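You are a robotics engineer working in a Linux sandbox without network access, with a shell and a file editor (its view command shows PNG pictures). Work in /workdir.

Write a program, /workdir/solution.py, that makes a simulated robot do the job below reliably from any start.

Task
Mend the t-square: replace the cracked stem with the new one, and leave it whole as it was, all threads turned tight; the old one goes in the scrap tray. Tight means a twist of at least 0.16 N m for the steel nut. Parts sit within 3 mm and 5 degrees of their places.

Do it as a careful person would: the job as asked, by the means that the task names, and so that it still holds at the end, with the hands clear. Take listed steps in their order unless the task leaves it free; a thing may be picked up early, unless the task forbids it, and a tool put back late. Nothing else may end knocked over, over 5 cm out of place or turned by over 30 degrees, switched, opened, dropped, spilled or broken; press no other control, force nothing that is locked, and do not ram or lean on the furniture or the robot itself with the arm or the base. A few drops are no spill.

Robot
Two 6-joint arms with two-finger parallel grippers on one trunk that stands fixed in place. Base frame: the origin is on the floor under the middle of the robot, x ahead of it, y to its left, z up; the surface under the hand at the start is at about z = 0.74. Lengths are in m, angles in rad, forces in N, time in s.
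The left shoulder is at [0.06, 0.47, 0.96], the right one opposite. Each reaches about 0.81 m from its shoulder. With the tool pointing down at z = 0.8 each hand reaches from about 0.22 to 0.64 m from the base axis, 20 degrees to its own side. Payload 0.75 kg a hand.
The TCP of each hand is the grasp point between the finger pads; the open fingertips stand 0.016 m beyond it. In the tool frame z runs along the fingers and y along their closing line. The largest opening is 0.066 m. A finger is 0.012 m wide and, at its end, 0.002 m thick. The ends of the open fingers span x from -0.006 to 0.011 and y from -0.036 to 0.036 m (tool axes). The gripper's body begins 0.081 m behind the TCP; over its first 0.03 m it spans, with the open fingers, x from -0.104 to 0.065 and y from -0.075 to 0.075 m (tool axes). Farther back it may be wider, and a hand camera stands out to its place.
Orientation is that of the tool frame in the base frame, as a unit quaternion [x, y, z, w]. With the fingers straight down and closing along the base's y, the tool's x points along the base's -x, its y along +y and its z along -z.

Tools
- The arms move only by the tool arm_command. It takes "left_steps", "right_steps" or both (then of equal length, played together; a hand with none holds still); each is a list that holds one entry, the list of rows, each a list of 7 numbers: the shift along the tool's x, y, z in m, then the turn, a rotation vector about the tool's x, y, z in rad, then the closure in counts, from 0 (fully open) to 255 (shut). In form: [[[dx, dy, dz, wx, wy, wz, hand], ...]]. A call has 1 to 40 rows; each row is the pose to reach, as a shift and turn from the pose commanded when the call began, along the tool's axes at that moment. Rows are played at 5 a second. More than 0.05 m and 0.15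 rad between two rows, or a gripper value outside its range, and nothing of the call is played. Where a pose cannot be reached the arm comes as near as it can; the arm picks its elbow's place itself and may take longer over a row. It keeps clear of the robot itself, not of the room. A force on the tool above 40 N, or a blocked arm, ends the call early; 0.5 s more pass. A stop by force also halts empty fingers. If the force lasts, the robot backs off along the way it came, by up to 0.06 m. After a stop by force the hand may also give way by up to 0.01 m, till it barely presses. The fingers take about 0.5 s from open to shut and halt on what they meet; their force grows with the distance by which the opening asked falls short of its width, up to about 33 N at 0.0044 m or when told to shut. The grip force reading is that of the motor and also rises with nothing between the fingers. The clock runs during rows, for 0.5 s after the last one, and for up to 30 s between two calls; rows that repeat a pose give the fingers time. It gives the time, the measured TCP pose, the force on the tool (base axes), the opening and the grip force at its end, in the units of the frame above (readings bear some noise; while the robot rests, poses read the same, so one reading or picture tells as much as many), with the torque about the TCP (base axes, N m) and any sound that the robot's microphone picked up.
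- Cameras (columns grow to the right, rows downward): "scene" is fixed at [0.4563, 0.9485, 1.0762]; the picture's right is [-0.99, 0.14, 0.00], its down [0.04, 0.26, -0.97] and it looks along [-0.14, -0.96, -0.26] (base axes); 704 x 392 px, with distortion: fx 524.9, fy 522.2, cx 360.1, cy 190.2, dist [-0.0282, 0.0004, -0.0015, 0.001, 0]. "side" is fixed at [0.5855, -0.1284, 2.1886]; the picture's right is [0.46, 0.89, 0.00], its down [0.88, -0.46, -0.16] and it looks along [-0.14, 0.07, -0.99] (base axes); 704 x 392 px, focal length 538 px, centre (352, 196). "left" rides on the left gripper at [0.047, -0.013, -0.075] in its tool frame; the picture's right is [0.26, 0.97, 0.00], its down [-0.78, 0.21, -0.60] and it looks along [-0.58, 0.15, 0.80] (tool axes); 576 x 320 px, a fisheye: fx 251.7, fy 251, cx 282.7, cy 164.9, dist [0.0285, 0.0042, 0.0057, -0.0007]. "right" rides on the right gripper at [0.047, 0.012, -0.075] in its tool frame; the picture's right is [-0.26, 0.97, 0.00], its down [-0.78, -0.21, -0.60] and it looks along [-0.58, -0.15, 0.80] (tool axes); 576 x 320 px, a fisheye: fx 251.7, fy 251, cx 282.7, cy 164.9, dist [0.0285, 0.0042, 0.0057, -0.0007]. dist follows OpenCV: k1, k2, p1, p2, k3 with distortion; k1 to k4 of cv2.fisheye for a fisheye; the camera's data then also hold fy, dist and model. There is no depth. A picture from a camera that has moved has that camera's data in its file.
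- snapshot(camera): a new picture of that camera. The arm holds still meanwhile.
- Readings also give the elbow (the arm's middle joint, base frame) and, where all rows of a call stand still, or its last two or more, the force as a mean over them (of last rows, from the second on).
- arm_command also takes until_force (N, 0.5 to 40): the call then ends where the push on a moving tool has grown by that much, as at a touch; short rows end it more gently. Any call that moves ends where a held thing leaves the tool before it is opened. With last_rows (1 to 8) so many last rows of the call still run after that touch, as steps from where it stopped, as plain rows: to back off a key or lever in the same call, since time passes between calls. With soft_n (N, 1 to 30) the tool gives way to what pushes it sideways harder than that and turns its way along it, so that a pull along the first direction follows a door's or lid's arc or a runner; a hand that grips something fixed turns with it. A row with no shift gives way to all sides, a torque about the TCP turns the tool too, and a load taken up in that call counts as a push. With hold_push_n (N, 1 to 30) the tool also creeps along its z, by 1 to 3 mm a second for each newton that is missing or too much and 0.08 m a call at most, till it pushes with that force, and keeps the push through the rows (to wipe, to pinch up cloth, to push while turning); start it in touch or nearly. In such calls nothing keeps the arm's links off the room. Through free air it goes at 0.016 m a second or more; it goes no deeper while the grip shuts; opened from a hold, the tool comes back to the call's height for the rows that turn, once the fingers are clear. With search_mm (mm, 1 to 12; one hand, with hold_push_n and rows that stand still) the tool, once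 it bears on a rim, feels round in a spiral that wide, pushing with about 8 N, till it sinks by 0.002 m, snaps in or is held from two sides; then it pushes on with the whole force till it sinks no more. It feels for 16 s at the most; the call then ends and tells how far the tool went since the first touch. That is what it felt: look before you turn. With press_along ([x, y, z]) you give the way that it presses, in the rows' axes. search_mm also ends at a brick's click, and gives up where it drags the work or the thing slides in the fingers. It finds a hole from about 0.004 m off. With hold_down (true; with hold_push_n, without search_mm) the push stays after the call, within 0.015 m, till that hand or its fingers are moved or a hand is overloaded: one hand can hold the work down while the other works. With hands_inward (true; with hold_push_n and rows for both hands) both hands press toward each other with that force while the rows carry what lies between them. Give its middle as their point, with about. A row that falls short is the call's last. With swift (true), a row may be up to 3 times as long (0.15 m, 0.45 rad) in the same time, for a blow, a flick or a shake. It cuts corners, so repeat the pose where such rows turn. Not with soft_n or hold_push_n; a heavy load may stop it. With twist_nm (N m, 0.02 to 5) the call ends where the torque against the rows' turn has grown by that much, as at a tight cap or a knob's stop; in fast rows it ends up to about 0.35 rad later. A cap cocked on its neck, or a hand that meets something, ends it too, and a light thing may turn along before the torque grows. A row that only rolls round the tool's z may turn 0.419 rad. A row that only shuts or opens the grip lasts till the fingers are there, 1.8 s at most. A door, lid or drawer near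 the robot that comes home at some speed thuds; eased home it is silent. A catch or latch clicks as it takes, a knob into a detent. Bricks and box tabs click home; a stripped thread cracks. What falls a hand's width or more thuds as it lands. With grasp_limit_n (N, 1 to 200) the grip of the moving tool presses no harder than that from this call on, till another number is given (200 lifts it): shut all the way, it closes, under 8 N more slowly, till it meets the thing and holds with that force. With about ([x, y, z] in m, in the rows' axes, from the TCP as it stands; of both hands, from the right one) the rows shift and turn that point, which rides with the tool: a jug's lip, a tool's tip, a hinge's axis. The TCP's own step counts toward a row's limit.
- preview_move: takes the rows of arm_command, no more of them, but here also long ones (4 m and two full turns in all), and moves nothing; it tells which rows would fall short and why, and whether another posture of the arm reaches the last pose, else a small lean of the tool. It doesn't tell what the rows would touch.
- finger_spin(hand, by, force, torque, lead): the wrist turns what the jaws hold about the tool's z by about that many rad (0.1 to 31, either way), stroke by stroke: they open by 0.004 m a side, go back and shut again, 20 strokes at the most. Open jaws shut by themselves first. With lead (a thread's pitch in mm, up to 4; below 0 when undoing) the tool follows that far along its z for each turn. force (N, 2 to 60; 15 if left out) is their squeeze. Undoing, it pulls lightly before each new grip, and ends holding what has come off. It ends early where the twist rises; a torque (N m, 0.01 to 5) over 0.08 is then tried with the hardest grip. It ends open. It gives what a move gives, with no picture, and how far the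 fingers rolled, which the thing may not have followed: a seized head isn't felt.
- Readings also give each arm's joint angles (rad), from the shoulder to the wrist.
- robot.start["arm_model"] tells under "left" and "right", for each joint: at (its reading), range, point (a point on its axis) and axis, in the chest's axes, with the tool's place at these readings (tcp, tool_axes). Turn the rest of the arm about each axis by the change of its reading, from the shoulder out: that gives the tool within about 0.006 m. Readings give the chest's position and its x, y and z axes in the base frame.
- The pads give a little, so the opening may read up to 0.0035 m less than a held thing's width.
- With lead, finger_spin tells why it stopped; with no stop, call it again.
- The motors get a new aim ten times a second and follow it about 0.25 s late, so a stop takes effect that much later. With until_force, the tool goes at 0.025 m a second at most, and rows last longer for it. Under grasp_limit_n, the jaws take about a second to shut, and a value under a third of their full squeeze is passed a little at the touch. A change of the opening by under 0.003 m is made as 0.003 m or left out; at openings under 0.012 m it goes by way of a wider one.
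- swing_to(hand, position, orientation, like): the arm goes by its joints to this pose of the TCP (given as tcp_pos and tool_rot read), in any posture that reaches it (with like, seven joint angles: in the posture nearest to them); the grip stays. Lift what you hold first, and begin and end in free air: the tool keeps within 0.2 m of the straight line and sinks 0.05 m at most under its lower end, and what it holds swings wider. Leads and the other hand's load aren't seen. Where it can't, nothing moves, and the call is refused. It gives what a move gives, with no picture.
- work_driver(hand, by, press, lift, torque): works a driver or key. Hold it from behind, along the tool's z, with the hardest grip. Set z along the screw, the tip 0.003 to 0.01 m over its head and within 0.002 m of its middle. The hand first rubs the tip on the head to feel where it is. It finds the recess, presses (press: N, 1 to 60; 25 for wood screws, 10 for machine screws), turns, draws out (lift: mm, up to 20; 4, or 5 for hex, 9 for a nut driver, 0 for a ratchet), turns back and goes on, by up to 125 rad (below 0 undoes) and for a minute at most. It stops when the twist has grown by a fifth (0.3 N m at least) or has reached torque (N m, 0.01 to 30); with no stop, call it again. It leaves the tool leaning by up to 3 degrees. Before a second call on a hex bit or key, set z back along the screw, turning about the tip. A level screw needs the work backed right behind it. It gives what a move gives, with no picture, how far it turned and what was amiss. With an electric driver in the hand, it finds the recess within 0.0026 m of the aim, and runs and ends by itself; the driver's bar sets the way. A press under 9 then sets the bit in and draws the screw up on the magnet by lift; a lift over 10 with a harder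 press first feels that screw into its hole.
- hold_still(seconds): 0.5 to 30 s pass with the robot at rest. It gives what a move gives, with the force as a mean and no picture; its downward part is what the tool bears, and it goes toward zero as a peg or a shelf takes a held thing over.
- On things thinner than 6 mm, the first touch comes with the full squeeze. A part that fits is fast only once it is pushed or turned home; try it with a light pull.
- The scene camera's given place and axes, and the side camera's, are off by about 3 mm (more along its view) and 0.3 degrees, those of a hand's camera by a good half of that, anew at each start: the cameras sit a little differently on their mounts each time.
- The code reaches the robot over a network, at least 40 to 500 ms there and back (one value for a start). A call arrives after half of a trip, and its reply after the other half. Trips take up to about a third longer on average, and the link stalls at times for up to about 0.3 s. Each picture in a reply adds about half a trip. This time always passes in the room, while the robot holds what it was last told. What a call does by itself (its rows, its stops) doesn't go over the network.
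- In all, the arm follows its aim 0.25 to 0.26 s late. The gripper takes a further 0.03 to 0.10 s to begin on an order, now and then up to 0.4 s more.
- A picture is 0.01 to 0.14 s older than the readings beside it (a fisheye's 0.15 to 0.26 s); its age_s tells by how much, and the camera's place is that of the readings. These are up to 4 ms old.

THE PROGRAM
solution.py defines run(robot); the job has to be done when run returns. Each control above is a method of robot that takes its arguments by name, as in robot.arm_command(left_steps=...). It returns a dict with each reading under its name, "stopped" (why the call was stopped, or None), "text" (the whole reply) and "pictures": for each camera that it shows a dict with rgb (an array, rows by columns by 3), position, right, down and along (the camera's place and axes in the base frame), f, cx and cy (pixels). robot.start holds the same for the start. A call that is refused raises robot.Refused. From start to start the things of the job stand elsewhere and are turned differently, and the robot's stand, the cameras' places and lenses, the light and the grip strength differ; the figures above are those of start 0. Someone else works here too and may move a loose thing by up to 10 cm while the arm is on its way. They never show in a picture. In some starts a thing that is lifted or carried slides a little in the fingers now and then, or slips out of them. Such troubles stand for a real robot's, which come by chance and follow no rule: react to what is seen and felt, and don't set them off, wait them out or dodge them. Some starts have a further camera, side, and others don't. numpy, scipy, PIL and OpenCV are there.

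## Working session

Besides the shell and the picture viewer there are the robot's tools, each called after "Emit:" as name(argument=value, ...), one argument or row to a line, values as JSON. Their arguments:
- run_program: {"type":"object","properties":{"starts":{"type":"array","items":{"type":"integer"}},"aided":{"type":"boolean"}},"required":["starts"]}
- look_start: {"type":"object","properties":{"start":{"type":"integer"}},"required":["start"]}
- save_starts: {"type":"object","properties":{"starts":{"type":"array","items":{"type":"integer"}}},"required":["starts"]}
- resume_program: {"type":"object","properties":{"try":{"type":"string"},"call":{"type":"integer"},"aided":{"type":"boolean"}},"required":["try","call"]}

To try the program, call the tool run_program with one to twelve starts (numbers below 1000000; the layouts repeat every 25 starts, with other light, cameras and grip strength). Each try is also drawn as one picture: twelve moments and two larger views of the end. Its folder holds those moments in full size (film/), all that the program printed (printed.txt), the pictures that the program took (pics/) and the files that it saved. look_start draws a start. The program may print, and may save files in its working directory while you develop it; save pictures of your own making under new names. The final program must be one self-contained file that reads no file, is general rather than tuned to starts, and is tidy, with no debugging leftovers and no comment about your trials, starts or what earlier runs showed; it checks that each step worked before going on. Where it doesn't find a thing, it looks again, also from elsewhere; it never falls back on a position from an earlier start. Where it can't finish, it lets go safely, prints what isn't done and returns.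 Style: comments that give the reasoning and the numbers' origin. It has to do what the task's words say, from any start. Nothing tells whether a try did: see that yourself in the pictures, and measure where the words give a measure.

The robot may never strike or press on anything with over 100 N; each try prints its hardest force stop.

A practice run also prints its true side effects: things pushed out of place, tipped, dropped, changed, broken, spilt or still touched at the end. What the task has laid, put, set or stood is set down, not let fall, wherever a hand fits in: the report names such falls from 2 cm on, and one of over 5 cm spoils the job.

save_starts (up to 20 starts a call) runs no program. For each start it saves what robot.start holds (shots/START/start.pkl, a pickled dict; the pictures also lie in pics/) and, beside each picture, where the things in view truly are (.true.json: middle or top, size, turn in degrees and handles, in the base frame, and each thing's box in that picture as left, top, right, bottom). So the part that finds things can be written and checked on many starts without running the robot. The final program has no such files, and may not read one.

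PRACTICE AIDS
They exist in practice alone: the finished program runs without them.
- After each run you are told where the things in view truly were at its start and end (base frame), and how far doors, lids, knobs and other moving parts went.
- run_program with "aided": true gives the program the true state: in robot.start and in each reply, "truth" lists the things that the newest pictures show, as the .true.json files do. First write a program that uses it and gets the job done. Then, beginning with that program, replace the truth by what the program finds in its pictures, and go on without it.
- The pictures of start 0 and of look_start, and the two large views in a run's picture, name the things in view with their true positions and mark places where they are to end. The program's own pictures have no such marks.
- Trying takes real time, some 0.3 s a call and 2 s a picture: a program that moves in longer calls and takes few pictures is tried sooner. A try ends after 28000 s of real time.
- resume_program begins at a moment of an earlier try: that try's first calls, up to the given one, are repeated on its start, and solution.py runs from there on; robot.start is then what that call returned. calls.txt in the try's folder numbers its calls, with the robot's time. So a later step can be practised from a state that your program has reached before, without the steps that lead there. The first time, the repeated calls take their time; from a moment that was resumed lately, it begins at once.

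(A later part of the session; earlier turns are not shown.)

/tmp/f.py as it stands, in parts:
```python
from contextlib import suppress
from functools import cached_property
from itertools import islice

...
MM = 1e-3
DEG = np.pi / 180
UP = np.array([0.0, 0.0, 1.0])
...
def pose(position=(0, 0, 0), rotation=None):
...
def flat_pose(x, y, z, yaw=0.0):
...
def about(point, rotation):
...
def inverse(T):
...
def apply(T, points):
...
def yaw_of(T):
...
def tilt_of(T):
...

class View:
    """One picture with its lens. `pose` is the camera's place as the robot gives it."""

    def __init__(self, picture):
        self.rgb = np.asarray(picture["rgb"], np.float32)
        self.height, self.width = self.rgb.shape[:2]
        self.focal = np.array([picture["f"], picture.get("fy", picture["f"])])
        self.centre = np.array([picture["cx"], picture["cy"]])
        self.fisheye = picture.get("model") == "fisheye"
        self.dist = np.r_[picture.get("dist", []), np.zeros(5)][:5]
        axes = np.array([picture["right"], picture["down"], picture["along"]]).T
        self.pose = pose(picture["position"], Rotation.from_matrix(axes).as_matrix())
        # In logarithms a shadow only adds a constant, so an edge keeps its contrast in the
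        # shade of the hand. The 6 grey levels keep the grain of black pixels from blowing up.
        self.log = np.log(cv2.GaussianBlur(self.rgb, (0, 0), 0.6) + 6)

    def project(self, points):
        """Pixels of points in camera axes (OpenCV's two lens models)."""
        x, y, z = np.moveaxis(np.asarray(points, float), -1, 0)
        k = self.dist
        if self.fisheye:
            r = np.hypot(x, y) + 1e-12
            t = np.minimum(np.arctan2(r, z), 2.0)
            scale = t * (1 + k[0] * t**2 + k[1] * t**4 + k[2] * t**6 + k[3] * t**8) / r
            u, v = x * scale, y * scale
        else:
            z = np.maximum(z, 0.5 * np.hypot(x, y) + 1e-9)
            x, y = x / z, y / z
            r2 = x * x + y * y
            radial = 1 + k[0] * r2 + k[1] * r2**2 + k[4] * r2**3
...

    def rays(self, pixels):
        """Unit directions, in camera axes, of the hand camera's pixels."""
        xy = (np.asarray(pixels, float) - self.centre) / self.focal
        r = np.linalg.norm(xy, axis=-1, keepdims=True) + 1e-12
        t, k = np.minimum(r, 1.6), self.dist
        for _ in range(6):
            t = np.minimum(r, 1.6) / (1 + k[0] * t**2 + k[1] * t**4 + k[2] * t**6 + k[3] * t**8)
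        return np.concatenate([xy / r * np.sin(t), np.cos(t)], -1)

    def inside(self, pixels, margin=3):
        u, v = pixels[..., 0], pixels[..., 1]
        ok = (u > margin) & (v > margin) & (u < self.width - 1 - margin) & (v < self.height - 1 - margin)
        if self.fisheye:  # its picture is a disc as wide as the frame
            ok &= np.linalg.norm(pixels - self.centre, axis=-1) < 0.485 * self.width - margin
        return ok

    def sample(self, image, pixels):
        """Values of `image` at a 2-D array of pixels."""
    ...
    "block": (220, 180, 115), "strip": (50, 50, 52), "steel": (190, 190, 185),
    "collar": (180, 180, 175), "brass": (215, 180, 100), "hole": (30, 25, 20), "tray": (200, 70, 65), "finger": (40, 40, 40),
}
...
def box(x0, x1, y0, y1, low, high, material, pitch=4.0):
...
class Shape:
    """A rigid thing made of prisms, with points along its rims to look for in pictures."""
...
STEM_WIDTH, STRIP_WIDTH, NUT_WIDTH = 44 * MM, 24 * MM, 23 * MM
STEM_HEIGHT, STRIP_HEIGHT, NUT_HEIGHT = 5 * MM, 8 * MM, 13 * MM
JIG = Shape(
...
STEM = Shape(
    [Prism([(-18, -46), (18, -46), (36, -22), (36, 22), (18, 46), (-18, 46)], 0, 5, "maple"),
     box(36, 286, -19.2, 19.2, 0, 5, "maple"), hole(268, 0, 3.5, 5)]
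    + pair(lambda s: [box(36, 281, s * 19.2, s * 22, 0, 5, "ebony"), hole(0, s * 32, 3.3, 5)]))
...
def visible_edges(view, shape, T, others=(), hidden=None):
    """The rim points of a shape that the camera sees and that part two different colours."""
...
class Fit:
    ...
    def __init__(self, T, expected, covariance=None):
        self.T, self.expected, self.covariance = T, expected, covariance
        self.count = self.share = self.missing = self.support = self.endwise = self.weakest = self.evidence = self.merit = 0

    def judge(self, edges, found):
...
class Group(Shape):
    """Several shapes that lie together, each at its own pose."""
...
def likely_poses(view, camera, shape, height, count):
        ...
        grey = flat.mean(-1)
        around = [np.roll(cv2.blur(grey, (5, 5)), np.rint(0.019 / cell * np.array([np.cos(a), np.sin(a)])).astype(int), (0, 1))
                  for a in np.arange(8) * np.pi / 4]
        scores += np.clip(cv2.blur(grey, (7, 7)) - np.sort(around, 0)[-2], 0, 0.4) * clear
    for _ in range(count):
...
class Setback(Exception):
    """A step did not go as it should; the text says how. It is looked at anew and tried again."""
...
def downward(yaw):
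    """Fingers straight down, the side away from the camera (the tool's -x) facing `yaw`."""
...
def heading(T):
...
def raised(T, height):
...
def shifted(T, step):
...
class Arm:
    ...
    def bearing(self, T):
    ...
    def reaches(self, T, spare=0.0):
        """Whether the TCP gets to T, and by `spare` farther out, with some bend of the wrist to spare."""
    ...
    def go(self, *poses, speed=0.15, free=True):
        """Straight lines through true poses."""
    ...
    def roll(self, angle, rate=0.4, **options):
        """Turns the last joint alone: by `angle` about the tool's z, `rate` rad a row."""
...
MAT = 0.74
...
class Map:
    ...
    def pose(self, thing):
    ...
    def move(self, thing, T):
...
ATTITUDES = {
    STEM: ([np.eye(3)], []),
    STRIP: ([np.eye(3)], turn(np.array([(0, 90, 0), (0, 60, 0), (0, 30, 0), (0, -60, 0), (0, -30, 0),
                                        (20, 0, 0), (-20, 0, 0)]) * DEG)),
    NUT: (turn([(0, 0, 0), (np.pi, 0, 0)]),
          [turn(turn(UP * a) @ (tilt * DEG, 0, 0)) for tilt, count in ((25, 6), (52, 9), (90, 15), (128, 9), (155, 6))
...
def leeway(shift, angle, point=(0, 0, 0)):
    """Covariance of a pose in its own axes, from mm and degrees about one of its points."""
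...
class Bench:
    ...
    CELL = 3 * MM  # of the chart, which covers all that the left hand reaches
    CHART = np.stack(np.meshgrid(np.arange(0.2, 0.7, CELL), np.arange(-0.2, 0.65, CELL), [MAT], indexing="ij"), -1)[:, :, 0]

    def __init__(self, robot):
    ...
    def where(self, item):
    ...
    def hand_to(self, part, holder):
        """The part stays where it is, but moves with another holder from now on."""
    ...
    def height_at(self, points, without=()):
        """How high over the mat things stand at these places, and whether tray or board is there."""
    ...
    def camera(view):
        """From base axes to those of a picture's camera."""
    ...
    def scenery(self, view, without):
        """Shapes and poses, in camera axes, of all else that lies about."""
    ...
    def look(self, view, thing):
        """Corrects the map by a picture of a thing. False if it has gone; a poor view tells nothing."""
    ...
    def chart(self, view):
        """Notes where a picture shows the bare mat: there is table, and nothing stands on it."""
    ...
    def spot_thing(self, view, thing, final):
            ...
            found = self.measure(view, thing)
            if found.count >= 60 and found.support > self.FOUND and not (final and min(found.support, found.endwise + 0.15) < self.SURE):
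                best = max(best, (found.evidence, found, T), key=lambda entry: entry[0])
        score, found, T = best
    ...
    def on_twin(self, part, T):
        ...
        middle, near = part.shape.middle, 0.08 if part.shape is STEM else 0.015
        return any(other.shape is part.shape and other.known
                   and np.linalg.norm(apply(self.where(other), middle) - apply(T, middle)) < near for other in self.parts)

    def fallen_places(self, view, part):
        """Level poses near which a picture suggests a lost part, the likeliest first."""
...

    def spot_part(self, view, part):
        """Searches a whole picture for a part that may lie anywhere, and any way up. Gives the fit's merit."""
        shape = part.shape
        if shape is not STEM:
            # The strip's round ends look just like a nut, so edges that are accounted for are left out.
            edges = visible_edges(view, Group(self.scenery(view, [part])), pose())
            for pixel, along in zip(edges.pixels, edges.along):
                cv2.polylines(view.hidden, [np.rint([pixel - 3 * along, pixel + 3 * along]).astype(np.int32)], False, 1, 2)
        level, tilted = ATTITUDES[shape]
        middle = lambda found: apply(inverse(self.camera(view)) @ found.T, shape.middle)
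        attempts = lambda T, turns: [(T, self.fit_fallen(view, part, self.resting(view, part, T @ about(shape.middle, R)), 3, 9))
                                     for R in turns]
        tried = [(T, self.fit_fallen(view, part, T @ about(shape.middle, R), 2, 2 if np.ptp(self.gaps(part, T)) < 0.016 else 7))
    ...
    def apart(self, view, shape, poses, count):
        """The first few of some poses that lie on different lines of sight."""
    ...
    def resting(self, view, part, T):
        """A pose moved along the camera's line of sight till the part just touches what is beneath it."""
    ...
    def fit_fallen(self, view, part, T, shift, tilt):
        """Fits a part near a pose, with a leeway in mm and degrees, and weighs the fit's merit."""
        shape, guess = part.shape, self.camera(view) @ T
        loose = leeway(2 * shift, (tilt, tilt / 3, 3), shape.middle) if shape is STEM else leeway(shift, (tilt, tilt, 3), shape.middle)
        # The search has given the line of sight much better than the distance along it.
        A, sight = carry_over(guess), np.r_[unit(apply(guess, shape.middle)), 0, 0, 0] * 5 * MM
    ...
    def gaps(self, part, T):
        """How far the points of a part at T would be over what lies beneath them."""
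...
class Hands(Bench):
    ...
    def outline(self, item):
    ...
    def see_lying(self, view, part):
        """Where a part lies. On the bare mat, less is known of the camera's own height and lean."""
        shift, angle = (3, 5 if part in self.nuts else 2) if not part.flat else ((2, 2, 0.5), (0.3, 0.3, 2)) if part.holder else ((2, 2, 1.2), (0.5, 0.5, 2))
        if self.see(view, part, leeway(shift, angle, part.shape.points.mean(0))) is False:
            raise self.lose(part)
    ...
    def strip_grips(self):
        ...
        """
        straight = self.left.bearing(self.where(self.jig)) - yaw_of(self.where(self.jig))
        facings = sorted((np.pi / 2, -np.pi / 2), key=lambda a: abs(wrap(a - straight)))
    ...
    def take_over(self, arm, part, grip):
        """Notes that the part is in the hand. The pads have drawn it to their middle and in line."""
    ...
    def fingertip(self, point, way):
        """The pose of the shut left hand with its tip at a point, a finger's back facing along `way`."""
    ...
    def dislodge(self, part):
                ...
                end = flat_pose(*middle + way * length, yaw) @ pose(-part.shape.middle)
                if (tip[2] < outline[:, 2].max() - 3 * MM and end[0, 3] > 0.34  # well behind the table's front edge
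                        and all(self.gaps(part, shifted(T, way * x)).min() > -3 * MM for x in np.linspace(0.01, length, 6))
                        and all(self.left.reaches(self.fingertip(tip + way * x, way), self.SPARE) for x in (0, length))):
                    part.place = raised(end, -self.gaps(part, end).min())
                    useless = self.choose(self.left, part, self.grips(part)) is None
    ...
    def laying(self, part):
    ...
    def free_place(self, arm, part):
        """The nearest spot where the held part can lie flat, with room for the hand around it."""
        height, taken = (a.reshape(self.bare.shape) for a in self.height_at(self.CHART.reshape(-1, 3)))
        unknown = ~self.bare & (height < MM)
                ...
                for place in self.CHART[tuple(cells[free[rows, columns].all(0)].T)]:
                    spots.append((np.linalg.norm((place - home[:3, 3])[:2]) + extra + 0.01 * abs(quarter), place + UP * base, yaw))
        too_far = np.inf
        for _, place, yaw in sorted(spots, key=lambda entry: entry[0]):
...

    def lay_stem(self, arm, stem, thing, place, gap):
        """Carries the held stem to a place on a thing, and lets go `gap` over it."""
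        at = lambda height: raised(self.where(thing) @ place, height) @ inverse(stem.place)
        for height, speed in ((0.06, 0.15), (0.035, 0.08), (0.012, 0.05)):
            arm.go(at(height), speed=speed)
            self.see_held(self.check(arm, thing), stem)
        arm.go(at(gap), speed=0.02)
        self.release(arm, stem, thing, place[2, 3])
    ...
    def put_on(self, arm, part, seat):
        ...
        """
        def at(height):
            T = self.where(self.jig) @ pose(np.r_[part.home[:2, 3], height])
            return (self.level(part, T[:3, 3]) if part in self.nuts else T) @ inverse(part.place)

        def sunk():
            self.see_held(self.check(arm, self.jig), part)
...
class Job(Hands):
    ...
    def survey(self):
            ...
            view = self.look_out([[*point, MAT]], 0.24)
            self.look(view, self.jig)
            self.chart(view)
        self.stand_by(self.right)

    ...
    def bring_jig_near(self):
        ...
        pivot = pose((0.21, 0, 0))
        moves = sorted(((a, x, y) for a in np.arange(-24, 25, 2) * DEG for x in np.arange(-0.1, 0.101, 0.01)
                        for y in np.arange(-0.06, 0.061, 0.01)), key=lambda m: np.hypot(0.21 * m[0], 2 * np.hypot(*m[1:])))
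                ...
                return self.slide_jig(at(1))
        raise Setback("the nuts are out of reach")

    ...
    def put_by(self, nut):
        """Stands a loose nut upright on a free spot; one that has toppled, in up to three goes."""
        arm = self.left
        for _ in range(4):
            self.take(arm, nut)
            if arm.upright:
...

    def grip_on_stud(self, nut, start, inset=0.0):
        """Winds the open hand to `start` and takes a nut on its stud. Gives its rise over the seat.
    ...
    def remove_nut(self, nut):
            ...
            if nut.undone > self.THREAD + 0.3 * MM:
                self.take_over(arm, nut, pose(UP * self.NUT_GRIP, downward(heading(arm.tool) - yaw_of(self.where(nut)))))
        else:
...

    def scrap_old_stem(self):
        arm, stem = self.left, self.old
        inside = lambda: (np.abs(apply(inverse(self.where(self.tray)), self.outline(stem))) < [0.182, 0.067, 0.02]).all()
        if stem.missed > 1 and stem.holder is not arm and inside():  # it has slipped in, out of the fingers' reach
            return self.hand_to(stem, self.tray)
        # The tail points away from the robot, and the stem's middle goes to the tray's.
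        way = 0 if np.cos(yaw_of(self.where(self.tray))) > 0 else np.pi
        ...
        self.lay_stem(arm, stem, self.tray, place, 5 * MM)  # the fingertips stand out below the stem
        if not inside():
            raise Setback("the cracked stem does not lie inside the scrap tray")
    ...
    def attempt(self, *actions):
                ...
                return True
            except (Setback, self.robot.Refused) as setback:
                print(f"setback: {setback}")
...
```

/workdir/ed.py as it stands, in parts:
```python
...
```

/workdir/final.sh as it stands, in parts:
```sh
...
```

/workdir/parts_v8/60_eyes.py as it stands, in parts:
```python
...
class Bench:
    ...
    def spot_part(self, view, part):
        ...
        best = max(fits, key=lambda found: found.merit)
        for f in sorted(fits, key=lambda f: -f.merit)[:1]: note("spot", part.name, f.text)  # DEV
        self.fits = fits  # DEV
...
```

```bash
cd /workdir && cat > /tmp/e.py <<'EOF'
from ed import *
sub('10','''from contextlib import suppress
''','''"""Mends the t-square: nuts and clamp strip off, cracked stem to the scrap tray, new stem on, all back.

The arms read some degrees off, and the holes leave 0.3 mm around the studs. So everything goes by
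the hand cameras: models of the things are fitted to the edges in their pictures, and a filter keeps
the things' places and the joints' errors up to date. The left hand does the work at the jig; the
right one fetches the new stem. A step that fails raises a Setback, after which whatever has slipped
or been moved is looked for and the step is tried again.
"""
from contextlib import suppress
''')
between('10','''class View:''','''    def rays(self''','''class View:
    """One picture of a hand camera, with its fisheye lens. `pose` is its place as the robot gives it."""

    def __init__(self, picture):
        self.rgb = np.asarray(picture["rgb"], np.float32)
        self.height, self.width = self.rgb.shape[:2]
        self.focal = np.array([picture["f"], picture["fy"]])
        self.centre = np.array([picture["cx"], picture["cy"]])
        self.dist = np.array(picture["dist"])
        axes = np.array([picture["right"], picture["down"], picture["along"]]).T
        self.pose = pose(picture["position"], Rotation.from_matrix(axes).as_matrix())
        # In logarithms a shadow only adds a constant, so an edge keeps its contrast in the
        # shade of the hand. The 6 grey levels keep the grain of black pixels from blowing up.
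        self.log = np.log(cv2.GaussianBlur(self.rgb, (0, 0), 0.6) + 6)

    def stretch(self, angle):
        """OpenCV's fisheye distortion at an angle off the lens's axis."""
        k = self.dist
        return 1 + k[0] * angle**2 + k[1] * angle**4 + k[2] * angle**6 + k[3] * angle**8

    def project(self, points):
        """Pixels of points in camera axes."""
        x, y, z = np.moveaxis(np.asarray(points, float), -1, 0)
        r = np.hypot(x, y) + 1e-12
        angle = np.minimum(np.arctan2(r, z), 2.0)
        scale = angle * self.stretch(angle) / r
        return np.stack([x * scale, y * scale], -1) * self.focal + self.centre

''')
between('10','''    def rays(self''','''    def sample(self''','''    def rays(self, pixels):
        """Unit directions of pixels, in camera axes."""
        xy = (np.asarray(pixels, float) - self.centre) / self.focal
        r = np.linalg.norm(xy, axis=-1, keepdims=True) + 1e-12
        angle = np.minimum(r, 1.6)
        for _ in range(6):
            angle = np.minimum(r, 1.6) / self.stretch(angle)
        return np.concatenate([xy / r * np.sin(angle), np.cos(angle)], -1)

    def inside(self, pixels, margin=3):
        """Whether pixels lie in the picture, which is a disc about as wide as its frame."""
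        u, v = pixels[..., 0], pixels[..., 1]
        return ((u > margin) & (v > margin) & (u < self.width - 1 - margin) & (v < self.height - 1 - margin)
                & (np.linalg.norm(pixels - self.centre, axis=-1) < 0.485 * self.width - margin))

''')
sub('20',''', "tray": (200, 70, 65), "finger": (40, 40, 40),''',''', "tray": (200, 70, 65),''')
sub('20','''STEM_HEIGHT, STRIP_HEIGHT, NUT_HEIGHT = 5 * MM, 8 * MM, 13 * MM''','''STEM_HEIGHT = 5 * MM''')
sub('30','''        self.count = self.share = self.missing = self.support = self.endwise = self.weakest = self.evidence = self.merit = 0
''','''        self.count = self.share = self.missing = self.support = 0
        self.endwise = self.weakest = self.evidence = self.merit = 0
''')
sub('35','''        around = [np.roll(cv2.blur(grey, (5, 5)), np.rint(0.019 / cell * np.array([np.cos(a), np.sin(a)])).astype(int), (0, 1))
                  for a in np.arange(8) * np.pi / 4]
''','''        ring = [0.019 / cell * np.array([np.cos(a), np.sin(a)]) for a in np.arange(8) * np.pi / 4]
        around = [np.roll(cv2.blur(grey, (5, 5)), np.rint(way).astype(int), (0, 1)) for way in ring]
''')
sub('60','''    CHART = np.stack(np.meshgrid(np.arange(0.2, 0.7, CELL), np.arange(-0.2, 0.65, CELL), [MAT], indexing="ij"), -1)[:, :, 0]
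''','''    CHART = np.stack(np.broadcast_arrays(np.arange(0.2, 0.7, CELL)[:, None], np.arange(-0.2, 0.65, CELL), MAT), -1)
''')
sub('60','''            if found.count >= 60 and found.support > self.FOUND and not (final and min(found.support, found.endwise + 0.15) < self.SURE):
''','''            sure = min(found.support, found.endwise + 0.15) >= self.SURE
            if found.count >= 60 and found.support > self.FOUND and (sure or not final):
''')
sub('60','''        return any(other.shape is part.shape and other.known
                   and np.linalg.norm(apply(self.where(other), middle) - apply(T, middle)) < near for other in self.parts)
''','''        return any(np.linalg.norm(apply(self.where(other), middle) - apply(T, middle)) < near
                   for other in self.parts if other.shape is part.shape and other.known)
''')
between('60','''    def spot_part(self''','''        for f in sorted(fits''','''    def spot_part(self, view, part):
        """Searches a whole picture for a part that may lie anywhere, and any way up. Gives the fit's merit."""
        shape = part.shape
        if shape is not STEM:
            # The strip's round ends look just like a nut, so edges that are accounted for are left out.
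            edges = visible_edges(view, Group(self.scenery(view, [part])), pose())
            for pixel, along in zip(edges.pixels, edges.along):
                stroke = np.rint([pixel - 3 * along, pixel + 3 * along]).astype(np.int32)
                cv2.polylines(view.hidden, [stroke], False, 1, 2)
        fits = self.fallen_fits(view, part)
        best = max(fits, key=lambda found: found.merit)
''')
sub('60','''    def spot_part(self''','''    def fallen_fits(self, view, part):
        """Fits of a lost part at the likely places: lying level, and if that fails, tilted."""
        shape, tried = part.shape, []
        level, tilted = ATTITUDES[shape]

        def try_turned(T, turns):
            for R in turns:
                guess = self.resting(view, part, T @ about(shape.middle, R))
                tried.append((T, self.fit_fallen(view, part, guess, 3, 9)))

        def best_first():
            return sorted(tried, key=lambda entry: -entry[1].evidence)

        for T in islice(self.fallen_places(view, part), 14):
            tilt = 2 if np.ptp(self.gaps(part, T)) < 0.016 else 7  # on uneven ground it may lean
            tried += [(T, self.fit_fallen(view, part, T @ about(shape.middle, R), 2, tilt)) for R in level]
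        if not any(found.merit > 0.7 * found.count > 30 for _, found in tried):
            # Tilted, its outline still matches the level one in part, some mm off its true place.
            last = self.where(part)
            last = flat_pose(*apply(last, shape.middle), np.arctan2(-last[0, 1], last[1, 1])) @ pose(-shape.middle)
            mixed = [T for both in zip(tried, best_first()) for T, _ in both]
            for T in self.apart(view, shape, [last] + mixed, 6):
                try_turned(T, tilted[::2])
            base = inverse(self.camera(view))
            fitted = [shifted(T, apply(base @ found.T - T, shape.middle)) for T, found in best_first()]
            for T in self.apart(view, shape, fitted, 3):
                try_turned(T, [*level, *tilted])
        return [found for _, found in tried]

    def spot_part(self''')
sub('60','''        loose = leeway(2 * shift, (tilt, tilt / 3, 3), shape.middle) if shape is STEM else leeway(shift, (tilt, tilt, 3), shape.middle)
''','''        shift, pitch = (2 * shift, tilt / 3) if shape is STEM else (shift, tilt)  # a stem is long
        loose = leeway(shift, (tilt, pitch, 3), shape.middle)
''')
sub('70','''        """Where a part lies. On the bare mat, less is known of the camera's own height and lean."""
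        shift, angle = (3, 5 if part in self.nuts else 2) if not part.flat else ((2, 2, 0.5), (0.3, 0.3, 2)) if part.holder else ((2, 2, 1.2), (0.5, 0.5, 2))
''','''        """Corrects the place of a part that lies somewhere, within a leeway of some mm and degrees."""
        if not part.flat:
            shift, angle = 3, 5 if part in self.nuts else 2
        elif part.holder:
            shift, angle = (2, 2, 0.5), (0.3, 0.3, 2)
        else:  # over the bare mat, less is known of the camera's own height and lean
            shift, angle = (2, 2, 1.2), (0.5, 0.5, 2)
''')
sub('70','''                if (tip[2] < outline[:, 2].max() - 3 * MM and end[0, 3] > 0.34  # well behind the table's front edge
                        and all(self.gaps(part, shifted(T, way * x)).min() > -3 * MM for x in np.linspace(0.01, length, 6))
                        and all(self.left.reaches(self.fingertip(tip + way * x, way), self.SPARE) for x in (0, length))):
''','''                passed = (shifted(T, way * x) for x in np.linspace(0.01, length, 6))
                hands = (self.fingertip(tip + way * x, way) for x in (0, length))
                if (tip[2] < outline[:, 2].max() - 3 * MM and end[0, 3] > 0.34  # well behind the table's front edge
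                        and all(self.gaps(part, place).min() > -3 * MM for place in passed)
                        and all(self.left.reaches(hand, self.SPARE) for hand in hands)):
''')
sub('70','''                    spots.append((np.linalg.norm((place - home[:3, 3])[:2]) + extra + 0.01 * abs(quarter), place + UP * base, yaw))
''','''                    cost = np.linalg.norm((place - home[:3, 3])[:2]) + extra + 0.01 * abs(quarter)
                    spots.append((cost, place + UP * base, yaw))
''')
between('80','''        moves = sorted(((a, x, y)''','''        raise Setback("the nuts are out''','''        moves = product(np.arange(-24, 25, 2) * DEG, np.arange(-0.1, 0.101, 0.01), np.arange(-0.06, 0.061, 0.01))
        rim = Shape([box(-47, 327, -102, 102, 0, 1, "plate")]).points  # the plate and 12 mm around it
        for yaw, x, y in sorted(moves, key=lambda move: np.hypot(0.21 * move[0], 2 * np.hypot(*move[1:]))):
            halfway, goal = (jig @ pivot @ flat_pose(s * x, s * y, 0, s * yaw) @ inverse(pivot) for s in (0.5, 1))
            if (self.in_reach(goal, 3 * self.SPARE)
                    and not any(self.height_at(apply(T, rim))[1].any() for T in (halfway, goal))):
                return self.slide_jig(goal)
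''')
sub('10','from itertools import islice','from itertools import islice, product')
sub('80','''        arm = self.left
        over = lambda: pose(self.where(nut)[:3, 3] + UP * self.NUT_GRIP, downward(heading(arm.tool))) @ pose((-inset, 0, 0))
        if np''','''        def over():
            return self.over_nut(nut) @ pose((-inset, 0, 0))

        arm = self.left
        if np''')
sub('80','''    def grip_on_stud(self''','''    def over_nut(self, nut):
        """The left hand upright around a nut, facing as it does now."""
        return pose(self.where(nut)[:3, 3] + UP * self.NUT_GRIP, downward(heading(self.left.tool)))

    def grip_on_stud(self''')
sub('80','''self.take_over(arm, nut, pose(UP * self.NUT_GRIP, downward(heading(arm.tool) - yaw_of(self.where(nut)))))''','''self.take_over(arm, nut, inverse(self.where(nut)) @ self.over_nut(nut))''')
sub('80','''        arm, stem = self.left, self.old
        inside = lambda: (np.abs(apply(inverse(self.where(self.tray)), self.outline(stem))) < [0.182, 0.067, 0.02]).all()
        if stem.missed > 1 and stem.holder is not arm and inside():  # it has slipped in, out of the fingers' reach
            return self.hand_to(stem, self.tray)
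''','''        arm, stem = self.left, self.old
        if stem.missed > 1 and stem.holder is not arm and self.in_tray(stem):
            return self.hand_to(stem, self.tray)  # it has slipped in, out of the fingers' reach
''')
sub('80','''        if not inside():''','''        if not self.in_tray(stem):''')
sub('80','''    def scrap_old_stem(self''','''    def in_tray(self, part):
        """Whether all of a part lies between the tray's walls, and well below their rim."""
        return (np.abs(apply(inverse(self.where(self.tray)), self.outline(part))) < [0.182, 0.067, 0.02]).all()

    def scrap_old_stem(self''')
EOF
python3 /tmp/e.py; ./final.sh /tmp/f.py; awk 'length>120 {print FILENAME":"FNR": "$0}' /tmp/f.py; python3 unused.py /tmp/f.py; grep -n "= lambda" /tmp/f.py; sed -n '/def fallen_fits/,/def apart/p' /tmp/f.py
```

```text
never read ['run']
undefined set()
colours []
1613:        lean = lambda grip: np.pi - tilt_of(self.where(self.strip) @ grip)
1772:        distance = lambda to: self.CELL * cv2.distanceTransform((~to).astype(np.uint8), cv2.DIST_L2, 3)
1800:        at = lambda gap: raised(self.where(holder) @ spot @ self.laying(part), gap)
1830:        at = lambda height: raised(self.where(thing) @ place, height) @ inverse(stem.place)
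    def fallen_fits(self, view, part):
        """Fits of a lost part at the likely places: lying level, and if that fails, tilted."""
        shape, tried = part.shape, []
        level, tilted = ATTITUDES[shape]

        def try_turned(T, turns):
            for R in turns:
                guess = self.resting(view, part, T @ about(shape.middle, R))
                tried.append((T, self.fit_fallen(view, part, guess, 3, 9)))

        def best_first():
            return sorted(tried, key=lambda entry: -entry[1].evidence)

        for T in islice(self.fallen_places(view, part), 14):
            tilt = 2 if np.ptp(self.gaps(part, T)) < 0.016 else 7  # on uneven ground it may lean
            tried += [(T, self.fit_fallen(view, part, T @ about(shape.middle, R), 2, tilt)) for R in level]
        if not any(found.merit > 0.7 * found.count > 30 for _, found in tried):
            # Tilted, its outline still matches the level one in part, some mm off its true place.
            last = self.where(part)
            last = flat_pose(*apply(last, shape.middle), np.arctan2(-last[0, 1], last[1, 1])) @ pose(-shape.middle)
            mixed = [T for both in zip(tried, best_first()) for T, _ in both]
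            for T in self.apart(view, shape, [last] + mixed, 6):
                try_turned(T, tilted[::2])
            base = inverse(self.camera(view))
            fitted = [shifted(T, apply(base @ found.T - T, shape.middle)) for T, found in best_first()]
            for T in self.apart(view, shape, fitted, 3):
                try_turned(T, [*level, *tilted])
        return [found for _, found in tried]

    def spot_part(self, view, part):
        """Searches a whole picture for a part that may lie anywhere, and any way up. Gives the fit's merit."""
        shape = part.shape
        if shape is not STEM:
            # The strip's round ends look just like a nut, so edges that are accounted for are left out.
            edges = visible_edges(view, Group(self.scenery(view, [part])), pose())
            for pixel, along in zip(edges.pixels, edges.along):
                stroke = np.rint([pixel - 3 * along, pixel + 3 * along]).astype(np.int32)
                cv2.polylines(view.hidden, [stroke], False, 1, 2)
        fits = self.fallen_fits(view, part)
        best = max(fits, key=lambda found: found.merit)
        if best.merit < 12:
            return 0
        T = inverse(self.camera(view)) @ best.T
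        # The strip looks the same from both ends; it will have turned the lesser way.
        T = T @ flat_pose(0, 0, 0, np.pi * (part is self.strip and T[:3, 0] @ part.place[:3, 0] < 0))
        # Lying nearly level on something, it lies level.
        lean = np.cross(T[:3, 2], UP * np.sign(T[2, 2]))
        flat = T @ about(shape.middle, turn(lean @ T[:3, :3]))
        drop = np.percentile(self.gaps(part, flat), 6)
        part.flat = np.linalg.norm(lean) < 6 * DEG and abs(drop) < 4 * MM
        part.place = raised(flat, -drop) if part.flat else T
        return best.merit

    def apart(self, view, shape, poses, count):
```

```bash
cd /workdir && cat > /tmp/e.py <<'EOF'
from ed import *
sub('60','''        best = max(fits, key=lambda found: found.merit)
''','''        best = max(fits, key=lambda found: found.merit, default=None)
''')
sub('60','''        if best.merit < 12:''','''        if best is None or best.merit < 12:''')
sub('70','''        straight = self.left.bearing(self.where(self.jig))''','''        def lean_of(grip):
            return np.pi - tilt_of(self.where(self.strip) @ grip)

        straight = self.left.bearing(self.where(self.jig))''')
sub('70','''        lean = lambda grip: np.pi - tilt_of(self.where(self.strip) @ grip)
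        return sorted((grip for grip in grips if lean(grip) < 43 * DEG), key=lambda grip: lean(grip) > 31 * DEG)
''','''        return sorted((grip for grip in grips if lean_of(grip) < 43 * DEG), key=lambda grip: lean_of(grip) > 31 * DEG)
''')
sub('70','''        distance = lambda to: self.CELL * cv2.distanceTransform((~to).astype(np.uint8), cv2.DIST_L2, 3)
''','')
sub('70','''        height, taken = (a.reshape''','''        def distance(to):
            return self.CELL * cv2.distanceTransform((~to).astype(np.uint8), cv2.DIST_L2, 3)

        height, taken = (a.reshape''')
sub('70','''        at = lambda gap: raised(self.where(holder) @ spot @ self.laying(part), gap)
''','''
        def at(height):
            return raised(self.where(holder) @ spot @ self.laying(part), height)

''')
between('70','''    def lay_stem(self''','''        for height, speed in''','''    def lay_stem(self, arm, stem, thing, place, over):
        """Carries the held stem to a place on a thing, and lets go a little `over` it."""
        def at(height):
            return raised(self.where(thing) @ place, height) @ inverse(stem.place)

''')
sub('70','''        arm.go(at(gap), speed=0.02)''','''        arm.go(at(over), speed=0.02)''')
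sub('80','''            self.look(view, self.jig)
            self.chart(view)
''','''            if view:
                self.look(view, self.jig)
                self.chart(view)
''')
sub('80','''except (Setback, self.robot.Refused) as setback:''','''except (Setback, self.robot.Refused, np.linalg.LinAlgError) as setback:''')
EOF
python3 /tmp/e.py; ./final.sh /tmp/f.py; awk 'length>120 {print FILENAME":"FNR": "$0}' /tmp/f.py; python3 unused.py /tmp/f.py; ./build.sh harness.py; (python3 dry.py 0 13 > /tmp/d1.txt 2>&1 &  python3 dry.py 13 25 > /tmp/d2.txt 2>&1; wait); cut -c1-100 /tmp/d1.txt /tmp/d2.txt
```

```text
never read ['run']
undefined set()
colours []
0 calls 374 q5 0.39 step 0.19 l50/8 r260/8 r260/8    ok 10s
1 calls 373 q5 0.39 step 0.22 l50/8 r250/20 r250/20    ok 10s
2 calls 370 q5 0.41 step 0.20 l50/8 r250/20 r250/20    ok 10s
3 calls 368 q5 0.35 step 0.23 l50/8 r250/20 r250/20    ok 9s
4 calls 391 q5 0.38 step 0.23 l50/8 r260/8 r260/8   slid ok 18s
5 calls 371 q5 0.42 step 0.19 l50/8 r250/20 r250/20    ok 9s
6 calls 388 q5 0.34 step 0.21 l50/8 r250/20 r250/20   slid ok 11s
7 calls 372 q5 0.32 step 0.27 l50/8 r250/14 r250/14    ok 10s
8 calls 373 q5 0.30 step 0.22 l50/8 r250/20 r250/20    ok 10s
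9 calls 365 q5 0.40 step 0.20 l50/8 r250/20 r250/20    ok 9s
10 calls 373 q5 0.35 step 0.22 l50/8 r260/8 r260/8    ok 9s
11 calls 369 q5 0.40 step 0.31 l50/8 r260/8 r260/8    ok 9s
12 calls 372 q5 0.39 step 0.22 l50/8 r250/20 r250/20    ok 5s
13 calls 370 q5 0.33 step 0.20 l50/8 r250/14 r250/14    ok 10s
14 calls 370 q5 0.37 step 0.25 l50/8 r250/20 r250/20    ok 10s
15 calls 372 q5 0.33 step 0.25 l50/8 r250/20 r250/20    ok 10s
16 calls 370 q5 0.33 step 0.19 l50/8 r250/14 r250/14    ok 9s
17 calls 369 q5 0.32 step 0.27 l50/8 r250/14 r250/14    ok 10s
18 calls 370 q5 0.33 step 0.17 l50/8 r250/14 r250/14    ok 9s
19 calls 374 q5 0.42 step 0.24 l50/8 r250/20 r250/20    ok 10s
20 calls 372 q5 0.38 step 0.26 l50/8 r260/8 r260/8    ok 10s
21 calls 372 q5 0.32 step 0.23 l50/8 r250/14 r250/14    ok 11s
22 calls 372 q5 0.35 step 0.18 l50/8 r260/8 r260/8    ok 10s
23 calls 365 q5 0.41 step 0.18 l50/8 r260/8 r260/8    ok 9s
24 calls 391 q5 0.32 step 0.23 l50/8 r260/8 r260/8   slid ok 18s
```

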